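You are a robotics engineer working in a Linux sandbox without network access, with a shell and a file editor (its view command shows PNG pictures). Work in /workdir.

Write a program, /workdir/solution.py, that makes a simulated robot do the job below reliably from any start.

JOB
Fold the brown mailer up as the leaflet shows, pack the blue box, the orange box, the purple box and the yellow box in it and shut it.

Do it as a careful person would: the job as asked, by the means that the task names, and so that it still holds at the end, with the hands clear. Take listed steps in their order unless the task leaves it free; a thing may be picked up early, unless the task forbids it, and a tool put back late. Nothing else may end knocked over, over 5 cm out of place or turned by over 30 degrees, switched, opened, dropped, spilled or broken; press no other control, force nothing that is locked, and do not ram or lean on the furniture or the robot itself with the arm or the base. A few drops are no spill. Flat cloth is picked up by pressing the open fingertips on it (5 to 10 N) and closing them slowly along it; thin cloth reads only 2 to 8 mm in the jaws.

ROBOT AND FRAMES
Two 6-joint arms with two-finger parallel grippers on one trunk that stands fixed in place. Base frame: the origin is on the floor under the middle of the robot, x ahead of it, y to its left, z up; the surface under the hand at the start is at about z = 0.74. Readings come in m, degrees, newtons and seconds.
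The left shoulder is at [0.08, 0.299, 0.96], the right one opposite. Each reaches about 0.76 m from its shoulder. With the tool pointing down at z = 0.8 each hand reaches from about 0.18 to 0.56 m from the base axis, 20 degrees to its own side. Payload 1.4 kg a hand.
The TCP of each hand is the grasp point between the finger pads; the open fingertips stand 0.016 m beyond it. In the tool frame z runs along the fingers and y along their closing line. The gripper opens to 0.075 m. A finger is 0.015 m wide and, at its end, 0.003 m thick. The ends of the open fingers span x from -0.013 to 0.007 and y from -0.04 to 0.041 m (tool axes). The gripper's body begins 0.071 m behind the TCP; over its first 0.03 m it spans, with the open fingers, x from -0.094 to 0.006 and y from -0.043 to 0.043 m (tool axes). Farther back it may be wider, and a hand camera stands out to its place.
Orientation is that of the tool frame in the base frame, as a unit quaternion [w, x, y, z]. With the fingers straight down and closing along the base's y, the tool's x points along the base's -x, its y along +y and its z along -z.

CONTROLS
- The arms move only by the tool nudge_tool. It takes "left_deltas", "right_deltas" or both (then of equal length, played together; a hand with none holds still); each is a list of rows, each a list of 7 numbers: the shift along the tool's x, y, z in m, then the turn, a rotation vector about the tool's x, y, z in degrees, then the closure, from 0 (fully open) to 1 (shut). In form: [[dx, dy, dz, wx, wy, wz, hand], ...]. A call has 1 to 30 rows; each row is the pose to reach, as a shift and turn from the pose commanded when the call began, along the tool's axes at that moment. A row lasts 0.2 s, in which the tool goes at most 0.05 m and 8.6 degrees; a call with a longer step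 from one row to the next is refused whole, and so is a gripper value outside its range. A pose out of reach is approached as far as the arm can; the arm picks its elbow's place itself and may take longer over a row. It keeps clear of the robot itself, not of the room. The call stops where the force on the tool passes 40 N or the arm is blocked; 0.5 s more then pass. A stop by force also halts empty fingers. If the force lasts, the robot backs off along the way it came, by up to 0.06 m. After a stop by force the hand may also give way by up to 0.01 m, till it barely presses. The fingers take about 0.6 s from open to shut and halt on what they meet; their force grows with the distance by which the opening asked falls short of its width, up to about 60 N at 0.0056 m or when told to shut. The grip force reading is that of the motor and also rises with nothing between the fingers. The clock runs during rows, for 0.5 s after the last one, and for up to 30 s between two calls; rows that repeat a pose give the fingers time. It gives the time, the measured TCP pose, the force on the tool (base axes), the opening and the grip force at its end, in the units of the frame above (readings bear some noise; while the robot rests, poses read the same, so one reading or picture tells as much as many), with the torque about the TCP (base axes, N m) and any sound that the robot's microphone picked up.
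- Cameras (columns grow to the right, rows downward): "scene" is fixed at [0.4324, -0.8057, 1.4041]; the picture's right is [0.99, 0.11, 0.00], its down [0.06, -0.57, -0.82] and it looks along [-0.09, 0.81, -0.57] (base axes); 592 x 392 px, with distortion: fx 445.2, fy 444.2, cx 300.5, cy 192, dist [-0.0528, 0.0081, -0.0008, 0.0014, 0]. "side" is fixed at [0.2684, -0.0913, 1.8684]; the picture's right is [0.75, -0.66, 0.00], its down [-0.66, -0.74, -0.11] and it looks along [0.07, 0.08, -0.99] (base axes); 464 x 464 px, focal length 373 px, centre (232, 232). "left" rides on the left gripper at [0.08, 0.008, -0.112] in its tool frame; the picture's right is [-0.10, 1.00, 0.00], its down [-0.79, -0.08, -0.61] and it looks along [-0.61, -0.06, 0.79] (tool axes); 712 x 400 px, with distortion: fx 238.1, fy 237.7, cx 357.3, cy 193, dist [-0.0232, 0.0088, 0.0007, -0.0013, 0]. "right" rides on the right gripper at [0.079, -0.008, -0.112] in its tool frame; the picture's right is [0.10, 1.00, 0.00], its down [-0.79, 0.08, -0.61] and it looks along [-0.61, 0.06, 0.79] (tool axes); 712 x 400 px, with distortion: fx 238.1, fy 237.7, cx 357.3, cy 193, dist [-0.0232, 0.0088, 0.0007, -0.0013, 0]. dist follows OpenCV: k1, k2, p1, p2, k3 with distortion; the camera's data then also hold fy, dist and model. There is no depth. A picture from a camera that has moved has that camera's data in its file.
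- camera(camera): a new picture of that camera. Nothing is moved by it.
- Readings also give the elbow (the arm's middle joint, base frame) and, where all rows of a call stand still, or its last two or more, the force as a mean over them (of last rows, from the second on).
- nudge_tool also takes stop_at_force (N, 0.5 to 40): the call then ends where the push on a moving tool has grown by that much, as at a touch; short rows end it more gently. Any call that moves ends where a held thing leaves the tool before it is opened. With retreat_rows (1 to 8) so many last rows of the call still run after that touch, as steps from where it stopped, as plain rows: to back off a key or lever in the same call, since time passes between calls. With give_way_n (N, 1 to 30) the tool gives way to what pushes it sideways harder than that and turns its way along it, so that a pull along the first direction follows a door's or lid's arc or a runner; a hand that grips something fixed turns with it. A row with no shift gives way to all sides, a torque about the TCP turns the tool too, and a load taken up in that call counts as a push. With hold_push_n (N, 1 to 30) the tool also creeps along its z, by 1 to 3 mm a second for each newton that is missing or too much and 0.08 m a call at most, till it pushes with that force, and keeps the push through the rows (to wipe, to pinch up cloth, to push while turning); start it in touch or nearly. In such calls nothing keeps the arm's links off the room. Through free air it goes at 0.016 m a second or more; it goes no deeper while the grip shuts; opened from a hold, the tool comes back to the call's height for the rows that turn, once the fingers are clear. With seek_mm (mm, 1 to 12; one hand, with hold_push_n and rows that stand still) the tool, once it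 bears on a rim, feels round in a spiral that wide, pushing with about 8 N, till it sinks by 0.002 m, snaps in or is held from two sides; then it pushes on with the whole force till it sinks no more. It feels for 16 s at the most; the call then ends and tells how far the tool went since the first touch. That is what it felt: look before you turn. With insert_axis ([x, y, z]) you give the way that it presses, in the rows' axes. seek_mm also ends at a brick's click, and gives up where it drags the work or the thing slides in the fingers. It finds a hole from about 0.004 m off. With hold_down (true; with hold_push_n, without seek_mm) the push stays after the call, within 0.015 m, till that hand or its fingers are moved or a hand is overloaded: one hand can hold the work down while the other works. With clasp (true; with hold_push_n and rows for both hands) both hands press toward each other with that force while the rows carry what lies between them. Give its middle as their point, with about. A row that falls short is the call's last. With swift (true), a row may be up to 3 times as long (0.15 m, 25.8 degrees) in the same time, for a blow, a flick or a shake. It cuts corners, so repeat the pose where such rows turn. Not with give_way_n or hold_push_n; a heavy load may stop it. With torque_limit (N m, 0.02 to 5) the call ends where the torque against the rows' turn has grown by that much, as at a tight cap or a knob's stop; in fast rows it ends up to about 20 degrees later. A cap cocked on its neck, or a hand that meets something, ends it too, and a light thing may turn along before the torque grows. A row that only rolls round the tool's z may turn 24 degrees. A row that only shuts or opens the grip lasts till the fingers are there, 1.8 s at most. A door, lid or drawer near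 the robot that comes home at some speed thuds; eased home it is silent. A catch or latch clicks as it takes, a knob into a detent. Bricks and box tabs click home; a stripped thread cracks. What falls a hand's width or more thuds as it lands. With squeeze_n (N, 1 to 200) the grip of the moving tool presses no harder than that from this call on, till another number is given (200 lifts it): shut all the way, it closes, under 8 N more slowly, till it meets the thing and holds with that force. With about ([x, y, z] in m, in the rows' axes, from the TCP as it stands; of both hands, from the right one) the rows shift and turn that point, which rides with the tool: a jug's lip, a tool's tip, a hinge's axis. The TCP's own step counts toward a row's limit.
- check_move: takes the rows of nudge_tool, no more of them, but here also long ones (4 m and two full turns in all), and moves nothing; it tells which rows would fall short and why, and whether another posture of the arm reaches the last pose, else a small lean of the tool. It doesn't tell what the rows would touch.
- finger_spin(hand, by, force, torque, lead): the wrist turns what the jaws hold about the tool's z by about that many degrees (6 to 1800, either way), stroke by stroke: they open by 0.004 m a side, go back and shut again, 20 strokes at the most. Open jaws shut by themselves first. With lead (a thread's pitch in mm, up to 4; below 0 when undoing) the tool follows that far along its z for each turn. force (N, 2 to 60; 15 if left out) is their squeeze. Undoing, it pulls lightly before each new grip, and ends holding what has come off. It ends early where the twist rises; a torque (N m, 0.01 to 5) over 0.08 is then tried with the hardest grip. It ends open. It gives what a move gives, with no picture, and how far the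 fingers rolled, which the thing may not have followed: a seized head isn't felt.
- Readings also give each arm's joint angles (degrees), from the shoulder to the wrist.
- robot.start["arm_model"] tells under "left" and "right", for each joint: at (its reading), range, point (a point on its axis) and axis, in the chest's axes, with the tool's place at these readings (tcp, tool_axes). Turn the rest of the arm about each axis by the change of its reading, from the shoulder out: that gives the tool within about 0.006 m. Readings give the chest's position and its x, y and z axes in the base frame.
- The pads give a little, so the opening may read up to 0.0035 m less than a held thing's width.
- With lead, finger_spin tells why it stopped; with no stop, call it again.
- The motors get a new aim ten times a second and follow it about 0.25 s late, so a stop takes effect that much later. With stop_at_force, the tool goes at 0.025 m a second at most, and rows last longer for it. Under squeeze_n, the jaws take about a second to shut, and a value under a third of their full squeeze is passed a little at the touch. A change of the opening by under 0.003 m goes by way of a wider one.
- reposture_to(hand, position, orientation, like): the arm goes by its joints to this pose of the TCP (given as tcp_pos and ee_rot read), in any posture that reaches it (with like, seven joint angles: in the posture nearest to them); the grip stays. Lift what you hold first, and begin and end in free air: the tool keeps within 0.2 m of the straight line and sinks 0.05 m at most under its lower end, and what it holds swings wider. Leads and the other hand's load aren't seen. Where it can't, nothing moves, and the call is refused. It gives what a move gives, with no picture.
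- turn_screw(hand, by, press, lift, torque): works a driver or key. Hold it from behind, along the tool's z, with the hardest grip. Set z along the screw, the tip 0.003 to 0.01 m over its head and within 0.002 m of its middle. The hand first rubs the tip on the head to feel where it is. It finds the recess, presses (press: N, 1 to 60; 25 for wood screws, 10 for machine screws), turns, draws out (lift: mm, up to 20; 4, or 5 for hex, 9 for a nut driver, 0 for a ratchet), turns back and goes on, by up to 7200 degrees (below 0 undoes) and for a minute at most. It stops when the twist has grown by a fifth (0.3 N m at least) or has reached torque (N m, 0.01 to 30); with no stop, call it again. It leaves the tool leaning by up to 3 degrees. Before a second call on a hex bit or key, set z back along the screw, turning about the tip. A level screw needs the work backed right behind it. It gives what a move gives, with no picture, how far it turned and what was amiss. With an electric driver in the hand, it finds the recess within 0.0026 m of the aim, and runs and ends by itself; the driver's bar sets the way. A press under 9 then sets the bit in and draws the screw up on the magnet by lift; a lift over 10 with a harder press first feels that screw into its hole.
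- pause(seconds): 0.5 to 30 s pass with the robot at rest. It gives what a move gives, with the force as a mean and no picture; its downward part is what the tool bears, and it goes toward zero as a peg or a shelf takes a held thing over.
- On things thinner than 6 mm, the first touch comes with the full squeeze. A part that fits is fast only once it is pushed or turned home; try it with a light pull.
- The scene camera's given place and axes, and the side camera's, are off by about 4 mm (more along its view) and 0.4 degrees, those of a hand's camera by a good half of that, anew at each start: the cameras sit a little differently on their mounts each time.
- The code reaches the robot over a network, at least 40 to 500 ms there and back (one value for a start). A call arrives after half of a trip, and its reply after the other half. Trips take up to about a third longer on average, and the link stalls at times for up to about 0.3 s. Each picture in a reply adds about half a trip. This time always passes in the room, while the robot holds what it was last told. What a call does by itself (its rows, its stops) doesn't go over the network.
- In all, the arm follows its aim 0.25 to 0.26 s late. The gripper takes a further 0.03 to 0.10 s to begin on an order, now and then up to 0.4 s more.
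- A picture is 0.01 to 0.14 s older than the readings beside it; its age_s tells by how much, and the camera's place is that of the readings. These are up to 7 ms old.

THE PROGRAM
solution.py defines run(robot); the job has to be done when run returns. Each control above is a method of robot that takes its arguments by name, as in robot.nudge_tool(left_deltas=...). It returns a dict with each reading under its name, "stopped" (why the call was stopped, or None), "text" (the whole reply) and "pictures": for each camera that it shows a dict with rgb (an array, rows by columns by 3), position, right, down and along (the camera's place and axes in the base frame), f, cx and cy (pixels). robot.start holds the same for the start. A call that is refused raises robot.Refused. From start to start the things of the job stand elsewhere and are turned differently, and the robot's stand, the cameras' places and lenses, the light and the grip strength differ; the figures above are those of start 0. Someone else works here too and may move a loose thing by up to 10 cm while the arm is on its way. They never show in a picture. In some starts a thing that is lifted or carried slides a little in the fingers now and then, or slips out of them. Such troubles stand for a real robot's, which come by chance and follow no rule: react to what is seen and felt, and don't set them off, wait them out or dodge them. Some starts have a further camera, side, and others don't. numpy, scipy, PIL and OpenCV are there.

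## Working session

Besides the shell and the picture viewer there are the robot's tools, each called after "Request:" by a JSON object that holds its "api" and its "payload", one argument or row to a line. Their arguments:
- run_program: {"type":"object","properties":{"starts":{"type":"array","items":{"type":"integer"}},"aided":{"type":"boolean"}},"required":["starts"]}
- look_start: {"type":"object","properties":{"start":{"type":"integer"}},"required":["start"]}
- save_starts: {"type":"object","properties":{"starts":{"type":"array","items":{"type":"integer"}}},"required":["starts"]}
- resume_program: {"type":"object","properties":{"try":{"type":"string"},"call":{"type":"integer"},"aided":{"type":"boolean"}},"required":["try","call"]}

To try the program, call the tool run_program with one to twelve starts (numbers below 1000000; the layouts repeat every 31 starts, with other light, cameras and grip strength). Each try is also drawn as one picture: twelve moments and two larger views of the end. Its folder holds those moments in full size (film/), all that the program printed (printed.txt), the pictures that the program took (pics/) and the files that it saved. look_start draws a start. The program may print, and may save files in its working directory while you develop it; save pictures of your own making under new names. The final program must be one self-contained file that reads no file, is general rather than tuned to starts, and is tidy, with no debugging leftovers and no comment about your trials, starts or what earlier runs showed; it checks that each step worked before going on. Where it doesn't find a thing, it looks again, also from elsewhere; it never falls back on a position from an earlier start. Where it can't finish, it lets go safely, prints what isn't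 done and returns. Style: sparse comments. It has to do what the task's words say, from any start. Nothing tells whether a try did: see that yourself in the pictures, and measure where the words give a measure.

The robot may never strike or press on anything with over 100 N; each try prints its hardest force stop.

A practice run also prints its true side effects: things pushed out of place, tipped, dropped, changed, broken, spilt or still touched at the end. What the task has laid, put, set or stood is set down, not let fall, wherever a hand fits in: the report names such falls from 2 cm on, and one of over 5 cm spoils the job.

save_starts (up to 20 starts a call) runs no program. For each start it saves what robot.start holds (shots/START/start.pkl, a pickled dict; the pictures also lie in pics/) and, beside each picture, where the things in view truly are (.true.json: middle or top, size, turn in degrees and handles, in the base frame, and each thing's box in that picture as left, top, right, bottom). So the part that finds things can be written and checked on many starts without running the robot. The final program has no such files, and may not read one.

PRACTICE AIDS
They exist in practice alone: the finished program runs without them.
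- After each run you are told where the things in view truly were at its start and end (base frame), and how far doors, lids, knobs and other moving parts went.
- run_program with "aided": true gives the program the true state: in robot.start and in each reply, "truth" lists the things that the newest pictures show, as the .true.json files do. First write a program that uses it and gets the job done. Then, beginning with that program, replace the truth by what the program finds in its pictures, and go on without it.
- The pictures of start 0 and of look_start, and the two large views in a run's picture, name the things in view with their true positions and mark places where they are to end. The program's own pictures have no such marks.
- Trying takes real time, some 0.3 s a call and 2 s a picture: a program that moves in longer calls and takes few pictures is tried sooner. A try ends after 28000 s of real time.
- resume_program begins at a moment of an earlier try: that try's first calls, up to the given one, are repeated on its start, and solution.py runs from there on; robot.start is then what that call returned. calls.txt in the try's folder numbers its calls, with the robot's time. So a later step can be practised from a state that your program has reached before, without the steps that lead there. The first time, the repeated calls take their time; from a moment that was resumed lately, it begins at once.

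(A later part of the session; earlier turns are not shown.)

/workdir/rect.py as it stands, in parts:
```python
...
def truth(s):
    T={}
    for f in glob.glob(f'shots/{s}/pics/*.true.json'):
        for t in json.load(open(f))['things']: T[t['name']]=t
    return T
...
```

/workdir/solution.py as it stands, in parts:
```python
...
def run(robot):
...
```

View /workdir/v/a.png

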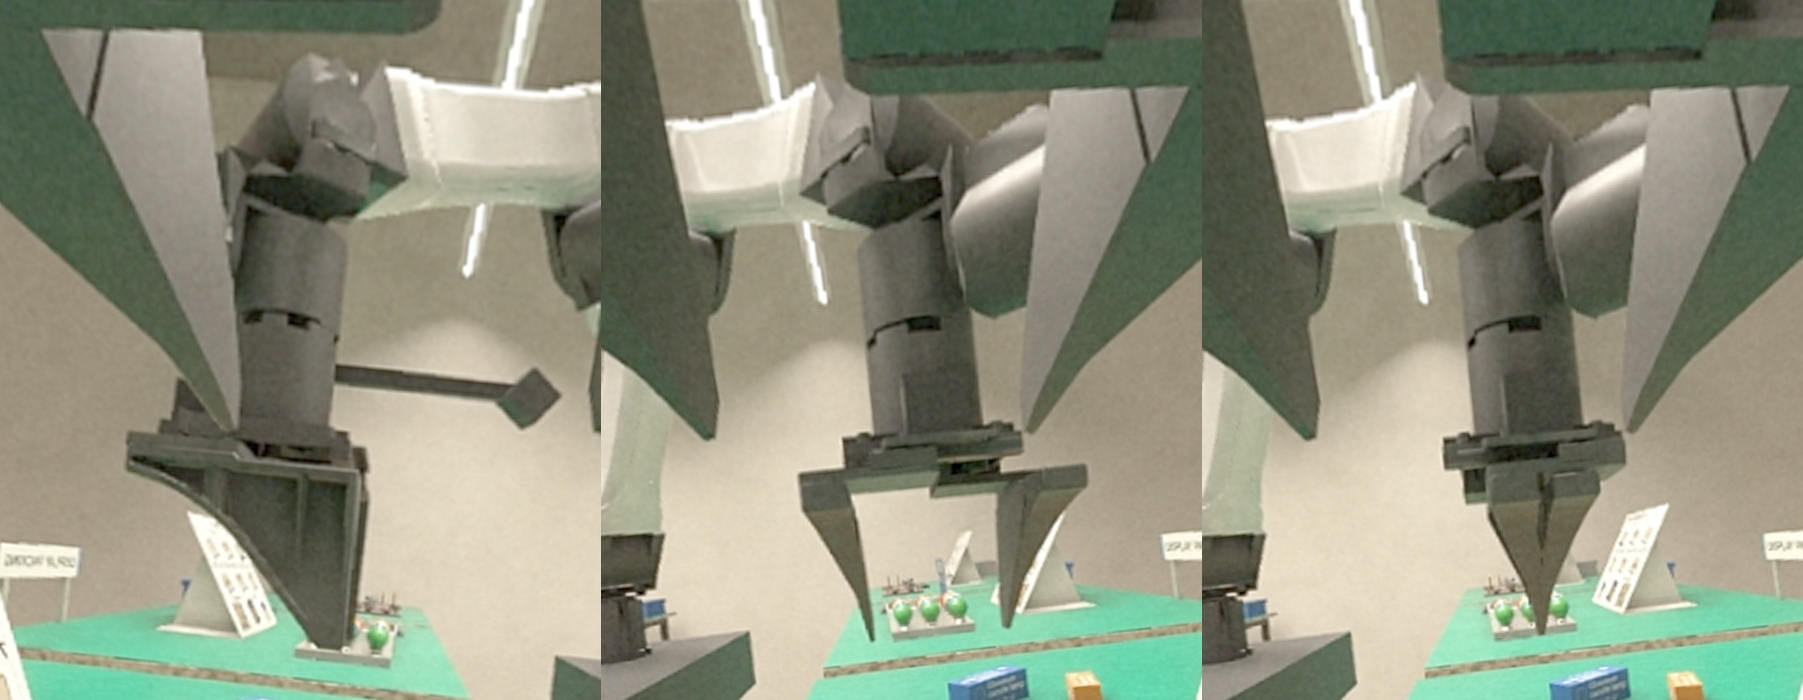

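```bash
cd /workdir; cat > src/a_head.py <<'E'
"""Folds a roll-end mailer from its flat blank, packs four boxes in it and shuts it."""
import cv2
import numpy as np
from scipy.spatial.transform import Rotation

TABLE = 0.74
X, Y, Z = np.eye(3)
MM = 0.001


class Failed(Exception):
    pass


def vec(*v):
    return np.array(v if len(v) > 1 else v[0], float)


def unit(v):
    v = np.asarray(v, float)
    return v / (np.linalg.norm(v, axis=-1, keepdims=True) + 1e-12)


def cross(a, b):
    return a[..., [1, 2, 0]] * b[..., [2, 0, 1]] - a[..., [2, 0, 1]] * b[..., [1, 2, 0]]


def expm(w):
    return cv2.Rodrigues(np.asarray(w, float))[0]


def logm(R):
    return Rotation.from_matrix(R).as_rotvec()


def turn(axis, degrees):
    return expm(np.radians(degrees) * axis)


def sin(degrees):
    return np.sin(np.radians(degrees))


def cos(degrees):
    return np.cos(np.radians(degrees))


def wrap(degrees, period=360):
    return (degrees + period / 2) % period - period / 2


E
cat > src/b_chain.py <<'E'
# ---------------------------------------------------------------- arm model

TIP = vec(0, 0, 0.016)
SAG = np.radians([0, 0.07, 0.05, 0.35, 0.4, 0])    # gear flex per N m
PLAY = np.radians([0.18, 0, 0, 0, 0.08, 0.08])     # backlash that gravity doesn't take up
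DRAG = np.radians([0.25, 0.55, 0.55, 0.45, 0.42, 0.43])    # lag from friction
USUAL_LOAD = vec(0, 9, 5, 0.7, 0, 0)


class Chain:
    """Kinematics of one arm up to the middle of its fingertips."""

    def __init__(self, model, chest, chest_axes):
        C = vec(chest_axes).T
        self.used = [i for i, a in enumerate(model["axis"]) if np.linalg.norm(a) > 0.5]
        self.axis = unit(vec(model["axis"])[self.used] @ C.T)
        self.point = vec(model["point"])[self.used] @ C.T + chest
        self.at = np.radians(model["at"])[self.used]
        self.low, self.high = np.radians(model["range"])[self.used].T
        self.R = Rotation.from_matrix(C @ vec(model["tool_axes"]).T).as_matrix()
        self.tip = C @ vec(model["tcp"]) + chest + self.R @ TIP

    def fk(self, q):
        R, t = np.eye(3), np.zeros(3)
        axes, points = np.empty((6, 3)), np.empty((6, 3))
        for i, angle in enumerate(q - self.at):
            axes[i], points[i] = R @ self.axis[i], R @ self.point[i] + t
            R = R @ expm(self.axis[i] * angle)
            t = points[i] - R @ self.point[i]
        return R @ self.tip + t, R @ self.R, axes, points

    def ik(self, p, R, q, low=None, high=None):
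        low, high = (self.low, self.high) if low is None else (low, high)
        q = np.clip(q, low, high)
        for _ in range(40):
            p0, R0, axes, points = self.fk(q)
            miss = np.r_[p - p0, 0.05 * logm(R @ R0.T)]
            J = np.r_[cross(axes, p0 - points).T, 0.05 * axes.T]
            for _ in range(2):
                step = np.linalg.solve(J.T @ J + 1e-6 * np.eye(6), J.T @ miss)
                J[:, ((q <= low) & (step < 0)) | ((q >= high) & (step > 0))] = 0
            size = abs(step).max()
            if size < 1e-4:
                break
            q = np.clip(q + step * min(1, 0.3 / size), low, high)
        return q, np.linalg.norm(miss)

    def load(self, q):
        p, R, axes, at = self.fk(q)
        mass = vec(0, 1.4, 1.0, 0.45, 0.4, 0.7)
        where = vec(at[0], (at[1] + at[2]) / 2, (at[2] + at[3]) / 2, at[4], at[5],
                    p + R @ vec(-0.044, 0, -0.106))
        moment = vec([mass[j:] @ (where[j:] - at[j]) for j in range(6)])
        return 9.8 * (cross(moment, -Z) * axes).sum(1) - USUAL_LOAD


E
cat > src/c_model.py <<'E'
# ---------------------------------------------------------------- mailer model
# The mailer's frame, in mm: x to its right, y toward its lid, z up from the table.

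CARD = 3.0
HALF_DEPTH, HALF_WIDTH, HEIGHT, LID = 56.5, 103.2, 55.0, 109.8


def mirrored(half):
    return half + [(-u, v) for u, v in half[::-1]]


def cut_panels():
    """name: (parent, point of its crease, axis of its crease, outline when flat)"""
    panels = {
        "base": (None, (0, 0), X, mirrored([(103.2, -56.5), (103.2, 56.5)])),
        "front": ("base", (0, -56.5), -X, mirrored(
            [(4, -101), (9, -105), (11, -111.5), (101, -111.5), (101, -56.5)])),
        "back": ("base", (0, 56.5), X, mirrored([(101, 56.5), (101, 111.5)])),
        "lid": ("back", (0, 111.5), X, mirrored([(93, 111.5), (93, 221.3)])),
        "flap": ("lid", (0, 221.3), X, mirrored(
            [(87.5, 221.3), (87.5, 250), (86, 257.5), (82, 263.6), (76, 267.7), (68.5, 269.2)])),
    }
    ear = [(100, 59.3), (149, 59.3), (152, 62.3), (152, 93.7), (127.5, 107.6), (100, 109.3)]
    for s in (-1, 1):
        for name, parent, u, outline in (
                ("front ear", "front", 100, [(u, -v) for u, v in ear[::-1]]),
                ("back ear", "back", 100, ear),
                ("outer", "base", 103.2, [(103.2, -57.5), (158.3, -57.5), (158.3, 57.5), (103.2, 57.5)]),
                ("top", ("outer", s), 158.3, [(158.3, -53.3), (165.2, -53.3), (165.2, 53.3), (158.3, 53.3)]),
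                ("inner", ("top", s), 165.2, [(165.2, -53.3), (218, -50.2), (218, 50.2), (165.2, 53.3)]),
                ("wing", "lid", 91.8, [(91.8, 114), (103, 117), (113, 124), (122, 134), (130, 146),
                                       (138, 160), (138, 197.5), (91.8, 214)])):
            panels[name, s] = (parent, (s * u, 0), -s * Y, [(s * u, v) for u, v in outline][::s])
    return panels


PANELS = cut_panels()
NAMES = list(PANELS)
INDEX = {name: i for i, name in enumerate(NAMES)}
PARENT = [INDEX.get(panel[0], -1) for panel in PANELS.values()]
PIVOT = vec([(*panel[1], CARD / 2) for panel in PANELS.values()]) * MM
AXIS = vec([panel[2] for panel in PANELS.values()])
OUTLINE = [vec(panel[3]) for panel in PANELS.values()]


def carried_by():
    carried = np.eye(len(NAMES), dtype=bool)
    for i in range(1, len(NAMES)):
        carried[i] |= carried[PARENT[i]]
    return carried


def panel_masks():
    masks = np.zeros((len(NAMES), 600, 600), np.uint8)
    for mask, outline in zip(masks, OUTLINE):
        cv2.fillPoly(mask, [np.round((outline + 300) * 8).astype(np.int32)], 1, shift=3)
    return masks.astype(bool)


def edge_points(step=4):
    owner, points, outward = [], [], []
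    for i, outline in enumerate(OUTLINE):
        for a, b in zip(outline, np.roll(outline, -1, 0)):
            count = int(np.linalg.norm(b - a) / step)
            for p in [a + (b - a) * (k + 0.5) / count for k in range(count)]:
                if not (abs(p[0]) > 217 and 16 < abs(p[1]) < 43):
                    owner.append(i)
                    points.append((*p, CARD / 2))
                    outward.append(unit([b[1] - a[1], a[0] - b[0], 0]))
    return np.array(owner), vec(points) * MM, vec(outward)


CARRIED = carried_by()
MASKS = panel_masks()
EDGE_OWNER, EDGE_POINT, EDGE_OUT = edge_points()


class Shape:
    """The panels' places for a pose (x, y, yaw) and crease angles in radians."""

    def __init__(self, pose, angles):
        self.R, self.t = np.empty((len(NAMES), 3, 3)), np.empty((len(NAMES), 3))
        self.R[0], self.t[0] = expm(Z * pose[2]), (pose[0], pose[1], TABLE)
        for i in range(1, len(NAMES)):
            R, t = self.R[PARENT[i]], self.t[PARENT[i]]
            self.R[i] = R @ expm(AXIS[i] * angles[i])
            self.t[i] = t + (R - self.R[i]) @ PIVOT[i]

    def place(self, owner, points):
        return self.direct(owner, points) + self.t[owner]

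    def direct(self, owner, directions):
        return np.einsum("...ij,...j->...i", self.R[owner], directions)

    def cast(self, origin, rays):
        """Distance along each ray to each panel; infinite where it misses."""
        o = np.einsum("kji,kj->ki", self.R, origin - self.t)[:, None]
        d = rays @ self.R
        reach = (CARD / 2 * MM - o[..., 2]) / (d[..., 2] + 1e-12)
        uv = np.clip((o[..., :2] + reach[..., None] * d[..., :2]) / MM + 300.5, 0, 599).astype(int)
        hit = MASKS[np.arange(len(NAMES))[:, None], uv[..., 1], uv[..., 0]]
        return np.where(hit & (reach > 0), reach, np.inf)


E
cat > src/d_vision.py <<'E'
# ---------------------------------------------------------------- seeing

HANDS = ("left", "right")
CAMERAS = HANDS + ("scene", "side")


class View:
    """A picture and where its camera really stood."""

    def __init__(self, name, picture, q=None, slack=None):
        self.name, self.q, self.slack = name, q, slack
        self.rgb = np.asarray(picture["rgb"], np.float32)
        self.told_at = vec(picture["position"])
        axes = vec([picture[k] for k in ("right", "down", "along")]).T
        self.told_R = Rotation.from_matrix(axes).as_matrix()
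        self.at, self.R = self.told_at, self.told_R
        self.focal = vec(picture["f"], picture.get("fy", picture["f"]))
        self.centre = vec(picture["cx"], picture["cy"]) - 0.5
        self.dist = vec(picture.get("dist", np.zeros(5)))

    def project(self, points):
        c = (points - self.at) @ self.R
        x, y = np.moveaxis(c[..., :2] / np.maximum(c[..., 2:], 0.01), -1, 0)
        k1, k2, p1, p2, k3 = self.dist
        r = np.minimum(x * x + y * y, 4)
        gain = 1 + r * (k1 + r * (k2 + r * k3))
        return np.stack([x * gain + 2 * p1 * x * y + p2 * (r + 2 * x * x),
                         y * gain + 2 * p2 * x * y + p1 * (r + 2 * y * y)], -1) * self.focal + self.centre

    def shows(self, points, margin=4):
        px = self.project(points)
        size = vec(self.rgb.shape[1::-1])
        return ((points - self.at) @ self.R[:, 2] > 0.02) & ((px > margin) & (px < size - 1 - margin)).all(-1)

    def colours(self, px):
        px = np.clip(px, -9, 2000).astype(np.float32)
        return cv2.remap(self.rgb, px[..., 0], px[..., 1], cv2.INTER_LINEAR)


def warmth(rgb):
    """Above zero on card, well below on the green table, about zero on grey."""
    r, g, b = np.moveaxis(rgb, -1, 0)
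    return (r - 0.6 * g - 0.4 * b) / (r + g + 20)


class Belief:
    """Gaussian estimate of the mailer's pose and creases and of the errors of arms and cameras."""

    def __init__(self, chains):
        self.chains, self.part = chains, {}
        sigma = []
        blocks = [("pose", [0.02, 0.02, 0.1]), ("angles", [1e-4] * len(NAMES)),
                  ("jitter", np.radians([0.12, 0.08, 0.08, 0.15, 0.15, 0.15]))]
        for name in CAMERAS:
            blocks.append(((name, "bloom"), [0.5]))
            if name in HANDS:
                blocks += [((name, "zero"), np.radians([0.8, 0.8, 0.8, 2, 2, 3])),
                           ((name, "sag"), 0.5 * SAG + 1e-7),
                           ((name, "mount"), [0.002] * 3 + [0.004] * 3)]
            else:
                blocks.append(((name, "mount"), [0.005] * 3 + [0.007] * 3))
        for key, values in blocks:
            self.part[key] = np.arange(len(sigma), len(sigma) + len(values))
            sigma += list(values)
        self.prior = vec(sigma)
        self.x, self.P = np.zeros(len(sigma)), np.diag(self.prior ** 2)

    def __getitem__(self, key):
        return self.x[self.part[key]]

    def reset(self, index, value, sigma):
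        self.x[index] = value
        self.P[index, :] = 0
        self.P[:, index] = 0
        self.P[index, index] = np.square(sigma)

    def expect(self, name, degrees, spread):
        self.reset(self.part["angles"][INDEX[name]], np.radians(degrees), np.radians(spread))

    def loosen(self, mm, degrees):
        index = self.part["pose"]
        self.P[index, index] += np.square([mm * MM, mm * MM, np.radians(degrees)])

    def angle(self, name):
        return np.degrees(self["angles"][INDEX[name]])

    def spread(self, name):
        i = self.part["angles"][INDEX[name]]
        return np.degrees(np.sqrt(self.P[i, i]))

    def shape(self):
        return Shape(self["pose"], self["angles"])

    def joint_error(self, hand, q):
        return self[hand, "zero"] + (SAG + self[hand, "sag"]) * self.chains[hand].load(q)

    def seat(self, view):
        """Puts the view's camera in its estimated place; gives the twists that each unknown adds."""
        mount = self[view.name, "mount"]
        spin, slide = np.zeros((2, len(self.x), 3))
        R = np.eye(3)
        if view.name in HANDS:
            chain = self.chains[view.name]
            p0, R0 = chain.fk(view.q)[:2]
            q = view.q + self.joint_error(view.name, view.q) - PLAY * view.slack + self["jitter"]
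            p, R, axes, points = chain.fk(q)
            view.at = p + R @ (R0.T @ (view.told_at - p0) + mount[:3])
            view.R = R @ expm(mount[3:]) @ R0.T @ view.told_R
            for key, gain in (("jitter", 1), ((view.name, "zero"), 1),
                              ((view.name, "sag"), chain.load(view.q)[:, None])):
                spin[self.part[key]], slide[self.part[key]] = gain * axes, gain * cross(points, axes)
        else:
            view.at, view.R = view.told_at + mount[:3], expm(mount[3:]) @ view.told_R
        index = self.part[view.name, "mount"]
        slide[index[:3]], spin[index[3:]], slide[index[3:]] = R.T, R.T, cross(view.at, R.T)
        return spin, slide

    def contours(self, view, shape):
        """Points of the panels' edges that stand against the background."""
        owner = EDGE_OWNER
        points, outward = shape.place(owner, EDGE_POINT), shape.direct(owner, EDGE_OUT)
        normal = shape.R[owner][:, :, 2]
        across = unit(cross(cross(normal, outward), points - view.at))
        across *= np.sign((across * outward).sum(1))[:, None]
        reach = np.linalg.norm(points - view.at, axis=1)
        seen = shape.cast(view.at, unit(points - view.at)).min(0) > reach - 0.004
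        points = points + normal * (CARD / 2 * MM * np.sign((normal * across).sum(1)))[:, None]
        beside = points + across * (0.001 + 3 * reach / view.focal[0])[:, None]
        free = np.isinf(shape.cast(view.at, unit(beside - view.at)).min(0))
        keep = seen & free & view.shows(points)
        return owner[keep], points[keep], across[keep]

    def linearise(self, view):
        spin, slide = self.seat(view)
        shape = self.shape()
        owner, points, across = self.contours(view, shape)
        px = view.project(points)
        flow = np.stack([view.project(points + 1e-4 * axis) - px for axis in (X, Y, Z)], -1) / 1e-4
        along = unit(np.einsum("nij,nj->ni", flow, cross(across, points - view.at)))
        normal = along[:, ::-1] * [1, -1]
        gradient = np.einsum("ni,nij->nj", normal, flow)
        flip = np.sign((gradient * across).sum(1))[:, None]
        normal, gradient = normal * flip, gradient * flip
        moment = cross(points, gradient)
        J = -(moment @ spin.T + gradient @ slide.T)
        J[:, self.part["pose"]] = np.c_[gradient[:, :2], cross(points - shape.t[0], gradient)[:, 2]]
        every = np.arange(len(NAMES))
        axes, pivots = shape.direct(every, AXIS), shape.place(every, PIVOT)
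        J[:, self.part["angles"]] = (moment @ axes.T + gradient @ cross(pivots, axes).T) * CARRIED[owner]
        J[:, self.part[view.name, "bloom"]] = 1
        return px + normal * self[view.name, "bloom"], normal, J

    def absorb(self, view):
        """Fits the estimate to a picture; gives the number of edge points that agree."""
        self.reset(self.part["jitter"], 0, self.prior[self.part["jitter"]])
        x0, L = self.x.copy(), np.linalg.cholesky(self.P)
        for shrink in (1, 0.7, 0.45, 0.25, 0.12, 0, 0):
            px, normal, J = self.linearise(view)
            if len(px) < 8:
                self.x = x0
                return 0
            K = J @ L
            window = np.clip(3 * shrink * np.linalg.norm(K, axis=1), 2.5, 40)
            offset, found = find_edges(view, px, normal, window)
            z = np.linalg.solve(L, self.x - x0)
            target, scale = offset + K @ z, 0.25 * window
            for _ in range(4):
                weight = found / (1 + ((target - K @ z) / scale) ** 2) / (1 + scale) ** 2
                H = np.eye(len(z)) + K.T @ (K * weight[:, None])
                z = np.linalg.solve(H, K.T @ (weight * target))
            self.x = x0 + L @ z
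        self.P = L @ np.linalg.solve(H, L.T)
        self.P = (self.P + self.P.T) / 2
        self.seat(view)
        return int((found & (abs(target - K @ z) < 1)).sum())


def find_edges(view, px, normal, window):
    """Offsets along the normals to where card gives way to the table."""
    half = np.ceil(window.max()) + 4
    s = np.arange(-half, half + 0.1, 0.5)
    w = warmth(view.colours(px[:, None] + normal[:, None] * s[:, None]))
    inside, outside, s = w[:, :-12], w[:, 12:], s[6:-6]
    drop = (w[:, 4:-8] - w[:, 8:-4]) * (inside > 0.03) * (outside < -0.04) * (inside - outside > 0.12)
    score = drop * np.exp(-0.7 * (s / window[:, None]) ** 2) * (abs(s) <= window[:, None])
    best, rows = score.argmax(1), np.arange(len(px))
    near = w[rows[:, None], best[:, None] + np.arange(13)]
    share = np.clip((near - near[:, -1:]) / (near[:, :1] - near[:, -1:] + 1e-9), 0, 1)
    return s[best] + 0.5 * share.sum(1) - 3.25, score.max(1) > 0.03


def locate_blank(views):
    """Rough pose of the flat blank, by matching its outline to the table seen from above."""
    cell = 0.006
    x, y = np.meshgrid(np.arange(-0.15, 1.0, cell), np.arange(-0.7, 0.7, cell))
    ground = np.stack([x, y, np.full_like(x, TABLE)], -1)
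    evidence = np.zeros(x.shape, np.float32)
    for view in views:
        w = warmth(view.colours(view.project(ground))) * view.shows(ground)
        evidence += (w > 0.04) * 1.0 - (w < -0.04)
    best = (-np.inf, None)
    for yaw in range(0, 360, 4):
        blank = np.zeros((105, 105), np.uint8)
        for outline in OUTLINE:
            corners = outline @ turn(Z, yaw)[:2, :2].T * MM / cell + 52
            cv2.fillPoly(blank, [np.round(corners * 8).astype(np.int32)], 1, shift=3)
        ring = cv2.dilate(blank, np.ones((9, 9))) - blank
        template = (blank / blank.sum() - ring / ring.sum()).astype(np.float32)
        _, score, _, (i, j) = cv2.minMaxLoc(cv2.matchTemplate(evidence, template, cv2.TM_CCORR))
        if score > best[0]:
            best = (score, vec(x[j + 52, i + 52], y[j + 52, i + 52], np.radians(wrap(yaw))))
    return best[1], best[0] / len(views)


E
cat > t_loc.py <<'E'
import pickle,time
for f in('a_head','b_chain','c_model','d_vision'): exec(open(f'src/{f}.py').read())
from rect import truth
np.set_printoptions(precision=1,suppress=True,linewidth=200)
for s in range(31):
    d=pickle.load(open(f'shots/{s}/start.pkl','rb'));m=truth(s)['brown mailer'];t=time.time()
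    ch={h:Chain(d['arm_model'][h],vec(d['chest position']),d['chest axes']) for h in HANDS}
    V={c:View(c,p,np.radians(d[c+'_joint angles'])[ch[c].used] if c in HANDS else None,0) for c,p in d['pictures'].items()}
    pose,sc=locate_blank([V['scene']]);B=Belief(ch);B.x[:3]=pose
    n=[B.absorb(V[c]) for c in('scene','left','right')]
    print(s,round(sc,2),n,(B['pose'][:2]-m['centre'][:2])*1000,round(wrap(np.degrees(B['pose'][2])-m['yaw']),1),np.degrees(B['left','zero']),round(time.time()-t,2))
E
python3 t_loc.py
```

```text
0 1.78 [339, 264, 293] [1.7 0.6] -0.5 [-0.8 -0.6  0.1 -0.1 -1.9 -1. ] 0.85
1 1.61 [297, 272, 261] [3.5 1.1] -0.5 [ 0.7 -0.6  0.1 -1.5  1.6  2.8] 0.52
2 1.82 [350, 294, 276] [ 4.6 -2.1] 0.4 [ 0.1 -0.1  0.1 -1.2 -0.6  1.4] 0.37
3 1.55 [304, 272, 268] [ 8.2 -1.5] -0.2 [ 1.  -0.5  0.4 -2.4  0.5  2.8] 0.22
4 1.85 [347, 250, 311] [-4.8  1.7] 0.2 [-0.1  0.9  0.7 -0.3 -0.2  1. ] 0.23
5 1.75 [315, 284, 274] [-1.5  2.3] -0.6 [-0.7  0.8  0.1  0.7 -0.5  1.3] 0.22
6 1.84 [351, 240, 288] [-2.3 -0.2] -0.5 [-0.1 -0.   0.1  0.6 -0.8 -3.4] 0.21
7 1.57 [302, 254, 260] [-4.2  1.2] 0.6 [-0.8  0.8 -0.   2.1 -0.1  0.4] 0.23
8 1.71 [322, 270, 271] [-3.2 -2.9] 0.1 [-0.2  0.3  0.2  0.8 -0.9  4.6] 0.25
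9 1.83 [336, 286, 294] [ 1.8 -0.6] -0.3 [ 0.6  0.2 -0.2  0.3  1.8 -4.9] 0.23
10 1.51 [291, 242, 275] [-2.7  3.2] 0.5 [-0.3  1.1  0.2 -0.2  0.5 -0.2] 0.21
11 1.83 [345, 297, 278] [-2.5 -3. ] 0.4 [-0.5  0.2  0.2  0.8 -3.6 -1.5] 0.26
12 1.45 [260, 250, 269] [2.9 0.4] 0.7 [-0.4  0.1 -0.1  0.6 -1.5 -0.7] 0.29
13 1.55 [273, 200, 253] [-0.7  1.3] 0.4 [ 0.8  0.5  0.   1.  -0.4 -2.1] 0.27
14 1.86 [336, 256, 258] [ 2.7 -2.2] -0.9 [ 0.3 -0.5 -0.1  0.5  0.2 -3.1] 0.26
15 1.53 [274, 278, 285] [-0.1  1.2] -0.2 [-0.  -0.1  0.2 -0.2 -0.5 -0.4] 0.29
16 1.51 [265, 218, 216] [-0.2  0.2] -0.1 [-0.7 -0.   0.1 -1.3 -1.   1.7] 0.28
17 1.83 [320, 298, 275] [2.4 1.9] 0.3 [-0.3  0.   0.4 -0.4 -0.4  0.7] 0.24
18 1.31 [253, 259, 284] [-7.8 -2. ] -0.3 [ 0.8 -0.2  0.7  0.3  1.7  2.1] 0.27
19 1.48 [261, 221, 230] [1.7 2.3] -0.7 [-0.2 -0.5  0.4 -0.8  0.7  6.2] 0.27
20 1.47 [254, 266, 232] [-4.7  0.6] 0.0 [ 0.   1.1  0.1  2.   2.9 -1.8] 0.24
21 1.84 [327, 292, 274] [6.5 2.9] 0.0 [-0.8  0.4  0.3 -0.   0.9 -0.9] 0.25
22 1.55 [286, 245, 255] [ 7.5 -3.8] -0.6 [ 1.1 -0.7  0.3 -2.5  1.   0.7] 0.28
23 1.83 [344, 215, 235] [2.6 0.5] 0.8 [ 0.5  0.6  0.1  2.6 -1.7  0.6] 0.25
24 1.86 [339, 246, 296] [3.4 3.1] 0.4 [ 0.3  0.4  0.1  0.1 -0.8 -2.4] 0.22
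25 1.66 [327, 303, 290] [8.8 0.8] -0.6 [ 0.3 -0.6 -0.  -1.6  1.1  3.1] 0.28
26 1.7 [328, 228, 275] [ 0.  -0.4] 0.5 [-0.1 -0.2  0.2 -0.2 -1.2 -0.2] 0.23
27 1.86 [344, 243, 271] [-2.4 -1.3] -0.8 [-0.8 -0.5  0.4 -2.7 -0.   1.3] 0.2
28 1.61 [272, 291, 221] [3.7 1.2] -0.1 [ 0.3  0.1 -0.1 -0.7  1.  -0.5] 0.21
29 1.84 [345, 300, 288] [4.8 3.5] -0.1 [-0.8  0.8 -0.   0.6  1.2  0.6] 0.21
30 1.65 [301, 263, 260] [-1.   3.3] -0.3 [ 0.2  0.9 -0.2  0.3  1.7 -2.4] 0.2
```

```bash
cd /workdir; cat > src/e_rig.py <<'E'
# ---------------------------------------------------------------- moving

OPEN = 75.0
SIDE_NAME = {-1: "left", 1: "right"}


class Pose:
    """Place of the fingertips' middle, orientation of the tool, and opening in mm."""

    def __init__(self, p, R, gap=0.0):
        self.p, self.R, self.gap = p, R, gap

    def toward(self, other, share):
        return Pose(self.p + share * (other.p - self.p), self.R @ expm(share * logm(self.R.T @ other.R)),
                    self.gap + share * (other.gap - self.gap))

    def shifted(self, by):
        return Pose(self.p + by, self.R, self.gap)

    def opened(self, gap):
        return Pose(self.p, self.R, gap)


def attitude(camera, tilt=0.0, toward=None):
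    """Fingers down with the camera at one bearing, and the hand leaning toward another."""
    toward = camera if toward is None else toward
    return turn(vec(-sin(toward), cos(toward), 0), tilt) @ turn(Z, camera) @ np.diag([1.0, -1, -1])


class Arm:
    def __init__(self, name, belief, reply):
        self.name, self.belief, self.chain = name, belief, belief.chains[name]
        self.read(reply)
        self.adopt()

    def read(self, reply):
        self.q = np.radians(reply[self.name + "_joint angles"])[self.chain.used]
        self.gap = reply[self.name + "_finger_gap"] / MM
        self.force = vec(reply[self.name + "_contact_force"])

    def adopt(self):
        """Takes the present pose as the commanded one."""
        self.aim, self.sent, self.way = self.q, self.q, np.zeros(6)
        self.goal = self.pose()

    def slack(self):
        return np.clip((self.sent - self.q) / DRAG * 1.5, -1, 1)

    def pose(self):
        q = self.q + self.belief.joint_error(self.name, self.q) - PLAY * self.slack()
        return Pose(*self.chain.fk(q)[:2], self.gap)

    def solve(self, pose, seed):
        error = self.belief.joint_error(self.name, seed)
        margin = np.radians([2, 2, 10, 2, 2, 2])
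        q, miss = self.chain.ik(pose.p, pose.R, seed + error,
                                self.chain.low + margin + error, self.chain.high - margin + error)
        return q - error, miss

    def rows(self, poses):
        """Rows for nudge_tool that lead each joint by as much as its friction holds it back."""
        p0, R0 = self.chain.fk(self.sent)[:2]
        rows = []
        for pose in poses:
            q = self.solve(pose, self.aim)[0]
            self.way = np.clip(self.way + (q - self.aim) / np.radians(0.2), -1, 1)
            self.aim, self.goal, self.sent = q, pose, q + (DRAG + PLAY) * self.way
            p, R = self.chain.fk(self.sent)[:2]
            row = np.r_[R0.T @ (p - R @ TIP - p0 + R0 @ TIP), np.degrees(logm(R0.T @ R)),
                        np.clip(1 - pose.gap / OPEN, 0, 1)]
            rows.append([float(value) for value in row])
        return rows


class Rig:
    """The two arms and the cameras. Side -1 is the left, +1 the right."""

    def __init__(self, robot):
        self.robot = robot
        start = robot.start
        self.belief = Belief({hand: Chain(start["arm_model"][hand], vec(start["chest position"]),
                                          start["chest axes"]) for hand in HANDS})
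        self.arm = {s: Arm(name, self.belief, start) for s, name in SIDE_NAME.items()}
        self.fixed = [name for name in ("scene", "side") if name in start["pictures"]]
        self.heard = ""

    def view(self, name, picture=None):
        name = SIDE_NAME.get(name, name)
        picture = picture or self.robot.camera(camera=name)["pictures"][name]
        for arm in self.arm.values():
            if arm.name == name:
                return View(name, picture, arm.q, arm.slack())
        return View(name, picture)

    def look(self, *names):
        return sum(self.belief.absorb(self.view(name)) for name in names)

    def move(self, ways, step=30.0, swing=6.0, wait=0, **options):
        """Leads the hands together through their poses, by up to step mm and swing degrees a row."""
        paths = {s: [self.arm[s].goal] for s in ways}
        for i in range(max(map(len, ways.values()))):
            legs = {s: (paths[s][-1], way[min(i, len(way) - 1)]) for s, way in ways.items()}
            count = int(np.ceil(max(max(np.linalg.norm(b.p - a.p) / MM / step, 1,
                                        np.degrees(np.linalg.norm(logm(a.R.T @ b.R))) / swing)
                                    for a, b in legs.values())))
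            for s, (a, b) in legs.items():
                paths[s] += [a.toward(b, (k + 1) / count) for k in range(count)]
        paths = {s: path[1:] + path[-1:] * wait for s, path in paths.items()}
        for first in range(0, max(map(len, paths.values())), 30):
            rows = {SIDE_NAME[s] + "_deltas": self.arm[s].rows(path[first:first + 30])
                    for s, path in paths.items()}
            reply = self.robot.nudge_tool(**rows, **options)
            self.heard += reply["text"]
            for arm in self.arm.values():
                arm.read(reply)
            if reply["stopped"] or "as far as the arm can" in reply["text"]:
                for s in ways:
                    self.arm[s].adopt()
                return False
        return True

    def at(self, s, u, v, w, camera, tilt=0.0, toward=None, gap=0.0):
        """A pose in the mailer's frame (mm, degrees), written for the right side and mirrored by s."""
        toward = camera if toward is None else toward
        if s < 0:
            camera, toward = 180 - camera, 180 - toward
        x, y, yaw = self.belief["pose"]
        R = expm(Z * yaw)
        return Pose(vec(x, y, TABLE) + R @ vec(s * u, v, w) * MM, R @ attitude(camera, tilt, toward), gap)

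    def local(self, p):
        x, y, yaw = self.belief["pose"]
        return expm(Z * yaw).T @ (p - vec(x, y, TABLE)) / MM


E
cat > src/dev.py <<'E'
import pickle, time, base64, traceback, zlib
np.set_printoptions(precision=1, suppress=True, linewidth=220)
SHORT = {'front wall':'F','back wall':'B','lid':'L','tuck flap':'T'}
for _s in ('left','right'):
    for _a,_b in (('front ear','fe'),('back ear','be'),('outer wall','o'),('wall top','t'),('inner wall','i'),('lid wing','w')): SHORT[_s+' '+_a]=_s[0]+_b
KNOWN=('time_s','tcp_pos','ee_rot','contact_force','wrist_torque','finger_gap','finger_force','joint angles','elbow','chest','joints allow')
class Dev:
    def __init__(s, robot):
        s.r=robot; s.start=robot.start; s.Refused=robot.Refused; s.n=0; s.log=[]; s.marks={}; s.rig=None; s.out=open('dev.txt','w'); s.truth=robot.start.get('truth',[]); s.views=[]; s.t0=time.time(); s.T={}
        s.take(robot.start)
    def take(s,r):
        s.truth=r.get('truth',[])
        for t in s.truth: s.T[t['name']]=t
    def say(s,*a): print(*a,file=s.out,flush=True)
    def tr(s):
        o=' '.join('%s%.0f'%(SHORT[t['name'][13:]],t['now']) for t in sorted(s.truth,key=lambda t:t['name']) if 'now' in t and abs(t['now'])>.5)
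        for t in s.truth:
            if t['name']=='brown mailer' and s.rig is not None:
                o='M%s y%.0f%s '%(str(s.rig.local(vec(t['centre'])).round().astype(int)),wrap(t['yaw']-np.degrees(s.rig.belief['pose'][2])),' tilt%s'%t['tilt'] if t.get('tilt') else '')+o
        return o
    def __getattr__(s,name):
        f=getattr(s.r,name)
        def call(**kw):
            r=f(**kw); s.n+=1; s.take(r)
            s.log.append((s.n,name,kw,{k:v for k,v in r.items() if k!='pictures'},{k:(a.sent,a.aim) for k,a in s.rig.arm.items()},s.rig.belief.x.copy()))
            if name=='nudge_tool':
                o='%d %.0fs'%(s.n,r['time_s'])
                for k,a in s.rig.arm.items():
                    a.read(r)
                    if a.name+'_deltas' in kw:
                        g=s.rig.local(a.goal.p); p=s.rig.local(a.pose().p); F=s.rig.local(a.force*MM)-s.rig.local(0*X)
                        o+=' %s(%.0f %.0f %.1f)e(%.1f %.1f %.1f)F(%.0f %.0f %.0f)g%.1f'%(a.name[0].upper(),*p,*(p-g),*F,a.gap)
                ex=[l for l in r['text'].split('\n') if not any(k in l.split(':')[0] for k in KNOWN)]
                s.say(o,s.tr(),*ex)
            return r
        return call
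    def mark(s,name):
        s.marks[name]=(s.n,dump(s.rig)); s.say('== mark',name,s.n,'real %.0f'%(time.time()-s.t0))
def plain(o):
    if isinstance(o,(Belief,Chain,Arm,Pose)): return ('@'+type(o).__name__,plain({k:v for k,v in o.__dict__.items() if not(isinstance(o,Arm) and k in('belief','chain'))}))
    if isinstance(o,dict): return {k:plain(v) for k,v in o.items()}
    return o
def unplain(o):
    if isinstance(o,tuple) and o and isinstance(o[0],str) and o[0][0]=='@':
        c=globals()[o[0][1:]]; x=c.__new__(c); x.__dict__.update(unplain(o[1])); return x
    if isinstance(o,dict): return {k:unplain(v) for k,v in o.items()}
    return o
def dump(rig): return zlib.compress(pickle.dumps(plain({k:v for k,v in rig.__dict__.items() if k not in('robot','heard')})))
def restore(cls,blob,robot):
    rig=cls.__new__(cls); rig.__dict__.update(unplain(pickle.loads(zlib.decompress(blob)))); rig.robot=robot; rig.heard=''
    for a in rig.arm.values(): a.belief=rig.belief; a.chain=rig.belief.chains[a.name]
    return rig
def est(B): return ' '.join('%s%.0f(%.0f)'%(n if isinstance(n,str) else 'lr'[n[1]>0]+''.join(w[0] for w in n[0].split()),B.angle(n),B.spread(n)) for n in NAMES if abs(B.angle(n))>1)
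_view=Rig.view
def view(self,name,picture=None):
    v=_view(self,name,picture); d=dict(v.__dict__); d['rgb']=cv2.imencode('.png',v.rgb.astype(np.uint8))[1]
    D.views.append((D.n,d,dump(self),D.truth)); D.say('   pic#%d'%(len(D.views)-1),v.name,D.tr()); return v
Rig.view=view
def dev_run(robot,cls,body,state=None):
    global D
    D=Dev(robot)
    if state: D.n,blob=pickle.loads(base64.b64decode(state)); D.rig=restore(cls,blob,D)
    else: D.rig=cls(D)
    try: body(D.rig)
    except Exception: D.say(traceback.format_exc()); print(traceback.format_exc()[-400:])
    D.mark('end'); pickle.dump((D.log,D.marks,D.views),open('log.pkl','wb'))
E
cat > build.py <<'E'
import sys,glob,pickle,base64
exp=sys.argv[1]
src=''.join(open(f).read() for f in sorted(glob.glob('src/?_*.py')))
if exp=='final':
    open('solution.py','w').write(src.rstrip()+'\n');sys.exit()
state=None
if len(sys.argv)>2:
    d=glob.glob('runs/'+sys.argv[2]+'*')[0];m=pickle.load(open(d+'/log.pkl','rb'))[1][sys.argv[3]];state=base64.b64encode(pickle.dumps(m)).decode();print(d,'call',m[0])
src+=open('src/dev.py').read()+open(f'exp/{exp}.py').read()+f'\ndef run(robot):\n    dev_run(robot,globals().get("Job",Rig),body,{state!r})\n'
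compile(src,'solution.py','exec');open('solution.py','w').write(src)
E
cat > exp/common.py <<'E'
def calib(r):
    B=r.belief
    V=[r.view(n,p) for n,p in r.robot.start['pictures'].items()]
    B.x[:3]=locate_blank([v for v in V if v.name in r.fixed])[0]
    for v in V: B.absorb(v)
    for a in [(130,-20,120,-80,10,0),(110,20,70,0,25),(110,30,80,45,25,0),(90,0,50,-70,45,0),(130,20,60,-45,30)]:
        r.move({s:[r.at(s,*a)] for s in(-1,1)}); D.say(r.look(-1),r.look(1))
    D.say([np.degrees(B[h,'zero']) for h in HANDS],[B[h,'mount']*1000 for h in HANDS])
    D.mark('calib')
E
cat exp/common.py > exp/e3.py; cat >> exp/e3.py <<'E'
def body(r):
    calib(r)
    r.move({-1:[r.at(-1,200,-60,60,-90,20,0,20)],1:[r.at(1,40,0,25,-20,20)]})
    for w in (10,6,3,0,-4,-8,-14): r.move({1:[r.at(1,40,0,w,-20,20)]},step=3)
    D.mark('hold')
    f=lambda u,w,t=50,g=20: r.at(-1,u-g/2*cos(t),0,w+g/2*sin(t),-90,t,0,g)
    r.move({-1:[f(235,25)]}); r.look(-1)
    for w in (8,4,0,-4): r.move({-1:[f(235,w)]},step=3)
    r.view(-1)
    for u in (228,222,216,210,204,198): r.move({-1:[f(u,-4)]},step=3)
    r.view(-1)
    for w in (0,4,8,14,20,30): r.move({-1:[f(198,w)]},step=3)
    r.view(-1); r.view('scene'); D.mark('lifted')
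    for a in (30,45,60,75,90): r.move({-1:[f(103+85*cos(a),85*sin(a))]},step=6)
    r.view(-1); r.view('scene')
    r.move({-1:[f(190,85)]},step=10); r.move({-1:[f(190,85)]},wait=10); r.view(-1); r.view('scene')
E
python3 build.py e3
```

```text
(no output)
```

Request:
{"api": "run_program", "payload": {
  "starts": [25],
  "aided": true
}}

```text
start 25: the program ran to its end; ended at 61 s after 56 calls; force stops 0; side effects: sm box is still touched; picture: runs/005_start25/film.png
truly, at the start (base frame, m): brown mailer middle [0.392, 0.004, 0.741], turned -82.0 degrees; blue box middle [0.586, 0.296, 0.757], turned 94.0 degrees; brown mailer inside top [0.396, 0.004, 0.743], turned -82.0 degrees; orange box middle [0.395, 0.273, 0.754], turned 25.0 degrees; purple box middle [0.413, -0.335, 0.754], turned 159.0 degrees; yellow box middle [0.602, -0.182, 0.751], turned -147.0 degrees; brown mailer left front ear middle [0.293, 0.116, 0.741], turned to -0.0 degrees (shut 90.0, open 0.0); brown mailer left outer wall middle [0.374, 0.134, 0.741], turned to -0.0 degrees (shut 90.0, open 0.0); brown mailer left wall top middle [0.37, 0.164, 0.741], turned to 0.0 degrees (shut 90.0, open 0.0); brown mailer left inner wall middle [0.366, 0.194, 0.741], turned to 0.0 degrees (shut 90.0, open 0.0); brown mailer front wall middle [0.309, -0.007, 0.741], turned to 0.0 degrees (shut 90.0, open 0.0); brown mailer left back ear middle [0.457, 0.139, 0.741], turned to 0.0 degrees (shut 90.0, open 0.0); brown mailer right front ear middle [0.327, -0.131, 0.741], turned to -0.0 degrees (shut 90.0, open 0.0); brown mailer back wall middle [0.475, 0.015, 0.741], turned to -0.0 degrees (shut 90.0, open 0.0); brown mailer right outer wall middle [0.41, -0.126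, 0.741], turned to -0.0 degrees (shut 90.0, open 0.0); brown mailer right wall top middle [0.414, -0.157, 0.741], turned to 0.0 degrees (shut 90.0, open 0.0)
truly, at the end (base frame, m): brown mailer middle [0.392, 0.004, 0.741], turned -82.0 degrees; blue box middle [0.586, 0.296, 0.757], turned 94.0 degrees; brown mailer inside top [0.396, 0.005, 0.743], turned -82.0 degrees; orange box middle [0.395, 0.267, 0.754], turned 24.0 degrees; purple box middle [0.413, -0.335, 0.754], turned 159.0 degrees; yellow box middle [0.602, -0.182, 0.751], turned -147.0 degrees; brown mailer right outer wall middle [0.41, -0.126, 0.741], turned to 0.0 degrees (shut 90.0, open 0.0); brown mailer front wall middle [0.309, -0.007, 0.741], turned to 0.0 degrees (shut 90.0, open 0.0); brown mailer back wall middle [0.476, 0.015, 0.741], turned to 0.0 degrees (shut 90.0, open 0.0); brown mailer left inner wall middle [0.366, 0.194, 0.742], turned to -0.0 degrees (shut 90.0, open 0.0); brown mailer left wall top middle [0.37, 0.164, 0.742], turned to -0.0 degrees (shut 90.0, open 0.0); brown mailer right front ear middle [0.327, -0.131, 0.742], turned to 0.0 degrees (shut 90.0, open 0.0); brown mailer right wall top middle [0.414, -0.156, 0.742], turned to -0.0 degrees (shut 90.0, open 0.0); brown mailer right back ear middle [0.491, -0.108, 0.742], turned to 0.0 degrees (shut 90.0, open 0.0); brown mailer left outer wall middle [0.375, 0.134, 0.741], turned to 0.0 degrees (shut 90.0, open 0.0); brown mailer right inner wall middle [0.418, -0.186, 0.742], turned to -0.0 degrees (shut 90.0, open 0.0)
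truly, parts that move: brown mailer left front ear turns from 90 (shut) to 0 (open) degrees: -0 at the start, -0 to -0 on the way, 0 at the end; brown mailer left outer wall turns from 90 (shut) to 0 (open) degrees: -0 at the start, -0 to -0 on the way, 0 at the end; brown mailer left wall top turns from 90 (shut) to 0 (open) degrees: 0 at the start, 0 to 0 on the way, -0 at the end; brown mailer left inner wall turns from 90 (shut) to 0 (open) degrees: 0 at the start, 0 to 0 on the way, -0 at the end; brown mailer front wall turns from 90 (shut) to 0 (open) degrees: 0 at the start, 0 to 0 on the way, 0 at the end; brown mailer left back ear turns from 90 (shut) to 0 (open) degrees: 0 at the start, 0 to 0 on the way, 0 at the end; brown mailer right front ear turns from 90 (shut) to 0 (open) degrees: -0 at the start, -0 to -0 on the way, 0 at the end; brown mailer back wall turns from 90 (shut) to 0 (open) degrees: -0 at the start, -0 to -0 on the way, 0 at the end
```

```bash
cd /workdir; cat $(ls -d runs/* | tail -1)/dev.txt
```

```text
   pic#0 scene M[392   4   1] y-82 
   pic#1 right M[392   4   1] y-82 
   pic#2 left M[392   4   1] y-82 
   pic#3 side M[392   4   1] y-82 
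1 2s L(-131 -21 120.2)e(-0.6 -0.6 0.2)F(1 0 2)g0.0 R(130 -19 121.1)e(0.4 0.7 1.1)F(1 -5 -1)g0.0 M[ 0 -8  1] y0 
   pic#4 left M[ 0 -8  1] y0 
   pic#5 right M[-1 -9  1] y1 
276 268
4 6s L(-111 20 69.5)e(-0.9 -0.3 -0.5)F(-0 -1 2)g0.0 R(112 20 70.2)e(1.9 0.1 0.2)F(-0 1 1)g0.0 M[-1 -8  1] y1 
   pic#6 left M[-1 -8  1] y1 
   pic#7 right M[-1 -7  1] y1 
268 272
7 9s L(-109 30 78.5)e(1.4 -0.3 -1.5)F(2 2 -0)g0.0 R(113 30 77.2)e(2.6 0.1 -2.8)F(0 4 0)g0.0 M[-1 -6  1] y1 
   pic#8 left M[-1 -6  1] y1 
   pic#9 right M[-1 -6  1] y1 
212 219
10 14s L(-91 0 49.1)e(-1.1 0.5 -0.9)F(1 -0 2)g0.0 R(91 -0 49.8)e(1.1 -0.0 -0.2)F(-1 0 1)g0.0 M[-2 -6  1] y1 
   pic#10 left M[-2 -6  1] y1 
   pic#11 right M[-2 -5  1] y1 
220 213
13 16s L(-131 20 58.5)e(-0.9 -0.4 -1.5)F(2 2 1)g0.0 R(131 19 58.7)e(0.9 -0.6 -1.3)F(-2 4 0)g0.0 M[-2 -5  1] y1 
   pic#12 left M[-2 -5  1] y1 
   pic#13 right M[-2 -5  1] y1 
260 261
[array([ 0.6, -1. ,  1.3, -2.7,  1.1,  3.2]), array([-0.8,  0.1,  0.1, -0.6, -0.7,  1.6])] [array([ 3.1, -0.2, -3.2,  1.9,  1.3, -0.1]), array([ 3.3,  0.9,  0.7, -0.1, -3.4, -0.3])]
== mark calib 15 real 30
16 20s L(-201 -63 59.0)e(-0.5 -2.6 -1.0)F(-1 0 0)g19.9 R(41 -0 25.9)e(1.0 -0.0 0.9)F(2 -3 1)g0.0 M[-2 -5  1] y1 
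17 22s R(41 -1 10.3)e(1.0 -0.6 0.3)F(0 -0 2)g0.0 M[-2 -5  1] y1 
18 22s R(41 -0 6.4)e(0.8 -0.3 0.4)F(-0 -1 2)g0.0 M[-2 -5  1] y1 
19 23s R(41 0 5.1)e(1.1 0.1 2.1)F(1 -1 2)g0.0 M[-2 -5  1] y1 
20 24s R(40 -0 5.1)e(0.3 -0.4 5.1)F(0 -1 3)g0.0 M[-2 -5  1] y1 
21 25s R(41 -1 4.0)e(1.4 -0.5 8.0)F(1 -1 6)g0.0 M[-2 -5  1] y1 
22 26s R(41 -1 4.0)e(0.6 -1.0 12.0)F(2 -2 9)g0.0 M[-2 -5  1] y1 
23 28s R(41 -1 3.3)e(0.6 -0.9 17.3)F(1 -3 12)g0.0 M[-2 -5  1] y1 
== mark hold 23 real 45
24 29s L(-230 0 32.6)e(-1.7 0.1 -0.1)F(2 -3 1)g19.9 M[-2 -5  1] y1 
   pic#14 left M[-2 -5  1] y1 
26 31s L(-223 5 32.1)e(5.4 5.1 16.4)F(1 -2 6)g19.6 M[-2 -5  1] y1 
27 32s L(-221 5 31.5)e(7.2 5.1 19.9)F(1 -1 8)g19.6 M[-2 -5  1] y1 
28 33s L(-222 5 31.2)e(6.4 4.5 23.5)F(1 -2 8)g19.3 M[-2 -5  1] y1 
29 34s L(-222 4 30.9)e(6.9 4.3 27.3)F(-1 -2 11)g19.3 M[-2 -5  1] y1 
   pic#15 left M[-2 -5  1] y1 
31 36s L(-214 7 28.4)e(7.9 7.1 24.7)F(-1 -0 7)g19.3 M[-2 -5  1] y1 
32 37s L(-209 8 27.0)e(6.4 7.7 23.4)F(-2 1 7)g19.3 M[-2 -5  1] y1 
33 38s L(-203 8 24.2)e(6.1 8.0 20.6)F(-4 2 7)g19.3 M[-2 -5  1] y1 
34 39s L(-198 8 23.1)e(5.5 7.8 19.5)F(-3 2 5)g19.6 M[-2 -5  1] y1 
35 40s L(-192 7 22.3)e(5.2 6.9 18.6)F(-3 1 5)g19.6 M[-2 -5  1] y1 
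36 41s L(-187 6 20.9)e(4.4 6.3 17.3)F(-3 1 5)g19.6 M[-2 -5  1] y1 
   pic#16 left M[-2 -5  1] y1 
38 42s L(-187 5 20.6)e(5.0 5.1 12.9)F(-1 2 3)g19.6 M[-2 -5  1] y1 
39 43s L(-186 4 20.7)e(5.2 3.9 9.1)F(-1 3 0)g19.9 M[-2 -5  1] y1 
40 44s L(-189 -1 20.3)e(2.7 -1.5 4.7)F(-1 3 -0)g19.9 M[-2 -5  1] y1 
41 46s L(-188 -5 23.9)e(3.3 -4.5 2.2)F(-1 1 -3)g19.9 M[-2 -5  1] y1 
42 47s L(-188 -4 30.0)e(3.3 -4.4 2.3)F(-0 2 -2)g19.9 M[-2 -5  1] y1 
43 48s L(-188 -5 39.5)e(3.3 -4.8 1.8)F(-0 1 -2)g19.9 M[-2 -5  1] y1 
   pic#17 left M[-2 -5  1] y1 
   pic#18 scene M[-2 -5  1] y1 
== mark lifted 45 real 87
46 50s L(-170 -2 49.3)e(0.2 -2.1 -0.9)F(-1 2 -1)g19.9 M[-2 -5  1] y1 
47 51s L(-157 -5 65.6)e(0.1 -4.5 -2.2)F(-0 0 -1)g19.9 M[-2 -5  1] y1 
48 53s L(-140 -1 79.7)e(-0.6 -1.2 -1.6)F(0 0 0)g19.9 M[-2 -5  1] y1 
49 54s L(-119 -2 87.9)e(-0.9 -1.7 -1.9)F(-0 0 -1)g19.9 M[-2 -5  1] y1 
50 56s L(-97 -0 92.2)e(-0.3 -0.4 -0.4)F(-2 -1 -2)g19.9 M[-2 -5  1] y1 
   pic#19 left M[-2 -5  1] y1 
   pic#20 scene M[-2 -5  1] y1 
53 58s L(-185 -0 92.0)e(-1.5 -0.1 -0.6)F(1 -3 0)g19.9 M[-2 -5  1] y1 
54 61s L(-185 0 92.2)e(-1.3 0.2 -0.4)F(0 -2 0)g19.9 M[-2 -5  1] y1  left_mean force: [-2.46, -1.61, 0.71] right_mean force: [-2.59, -2.64, 11.76]
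   pic#21 left M[-2 -5  1] y1 
   pic#22 scene M[-2 -5  1] y1 
== mark end 56 real 111
```

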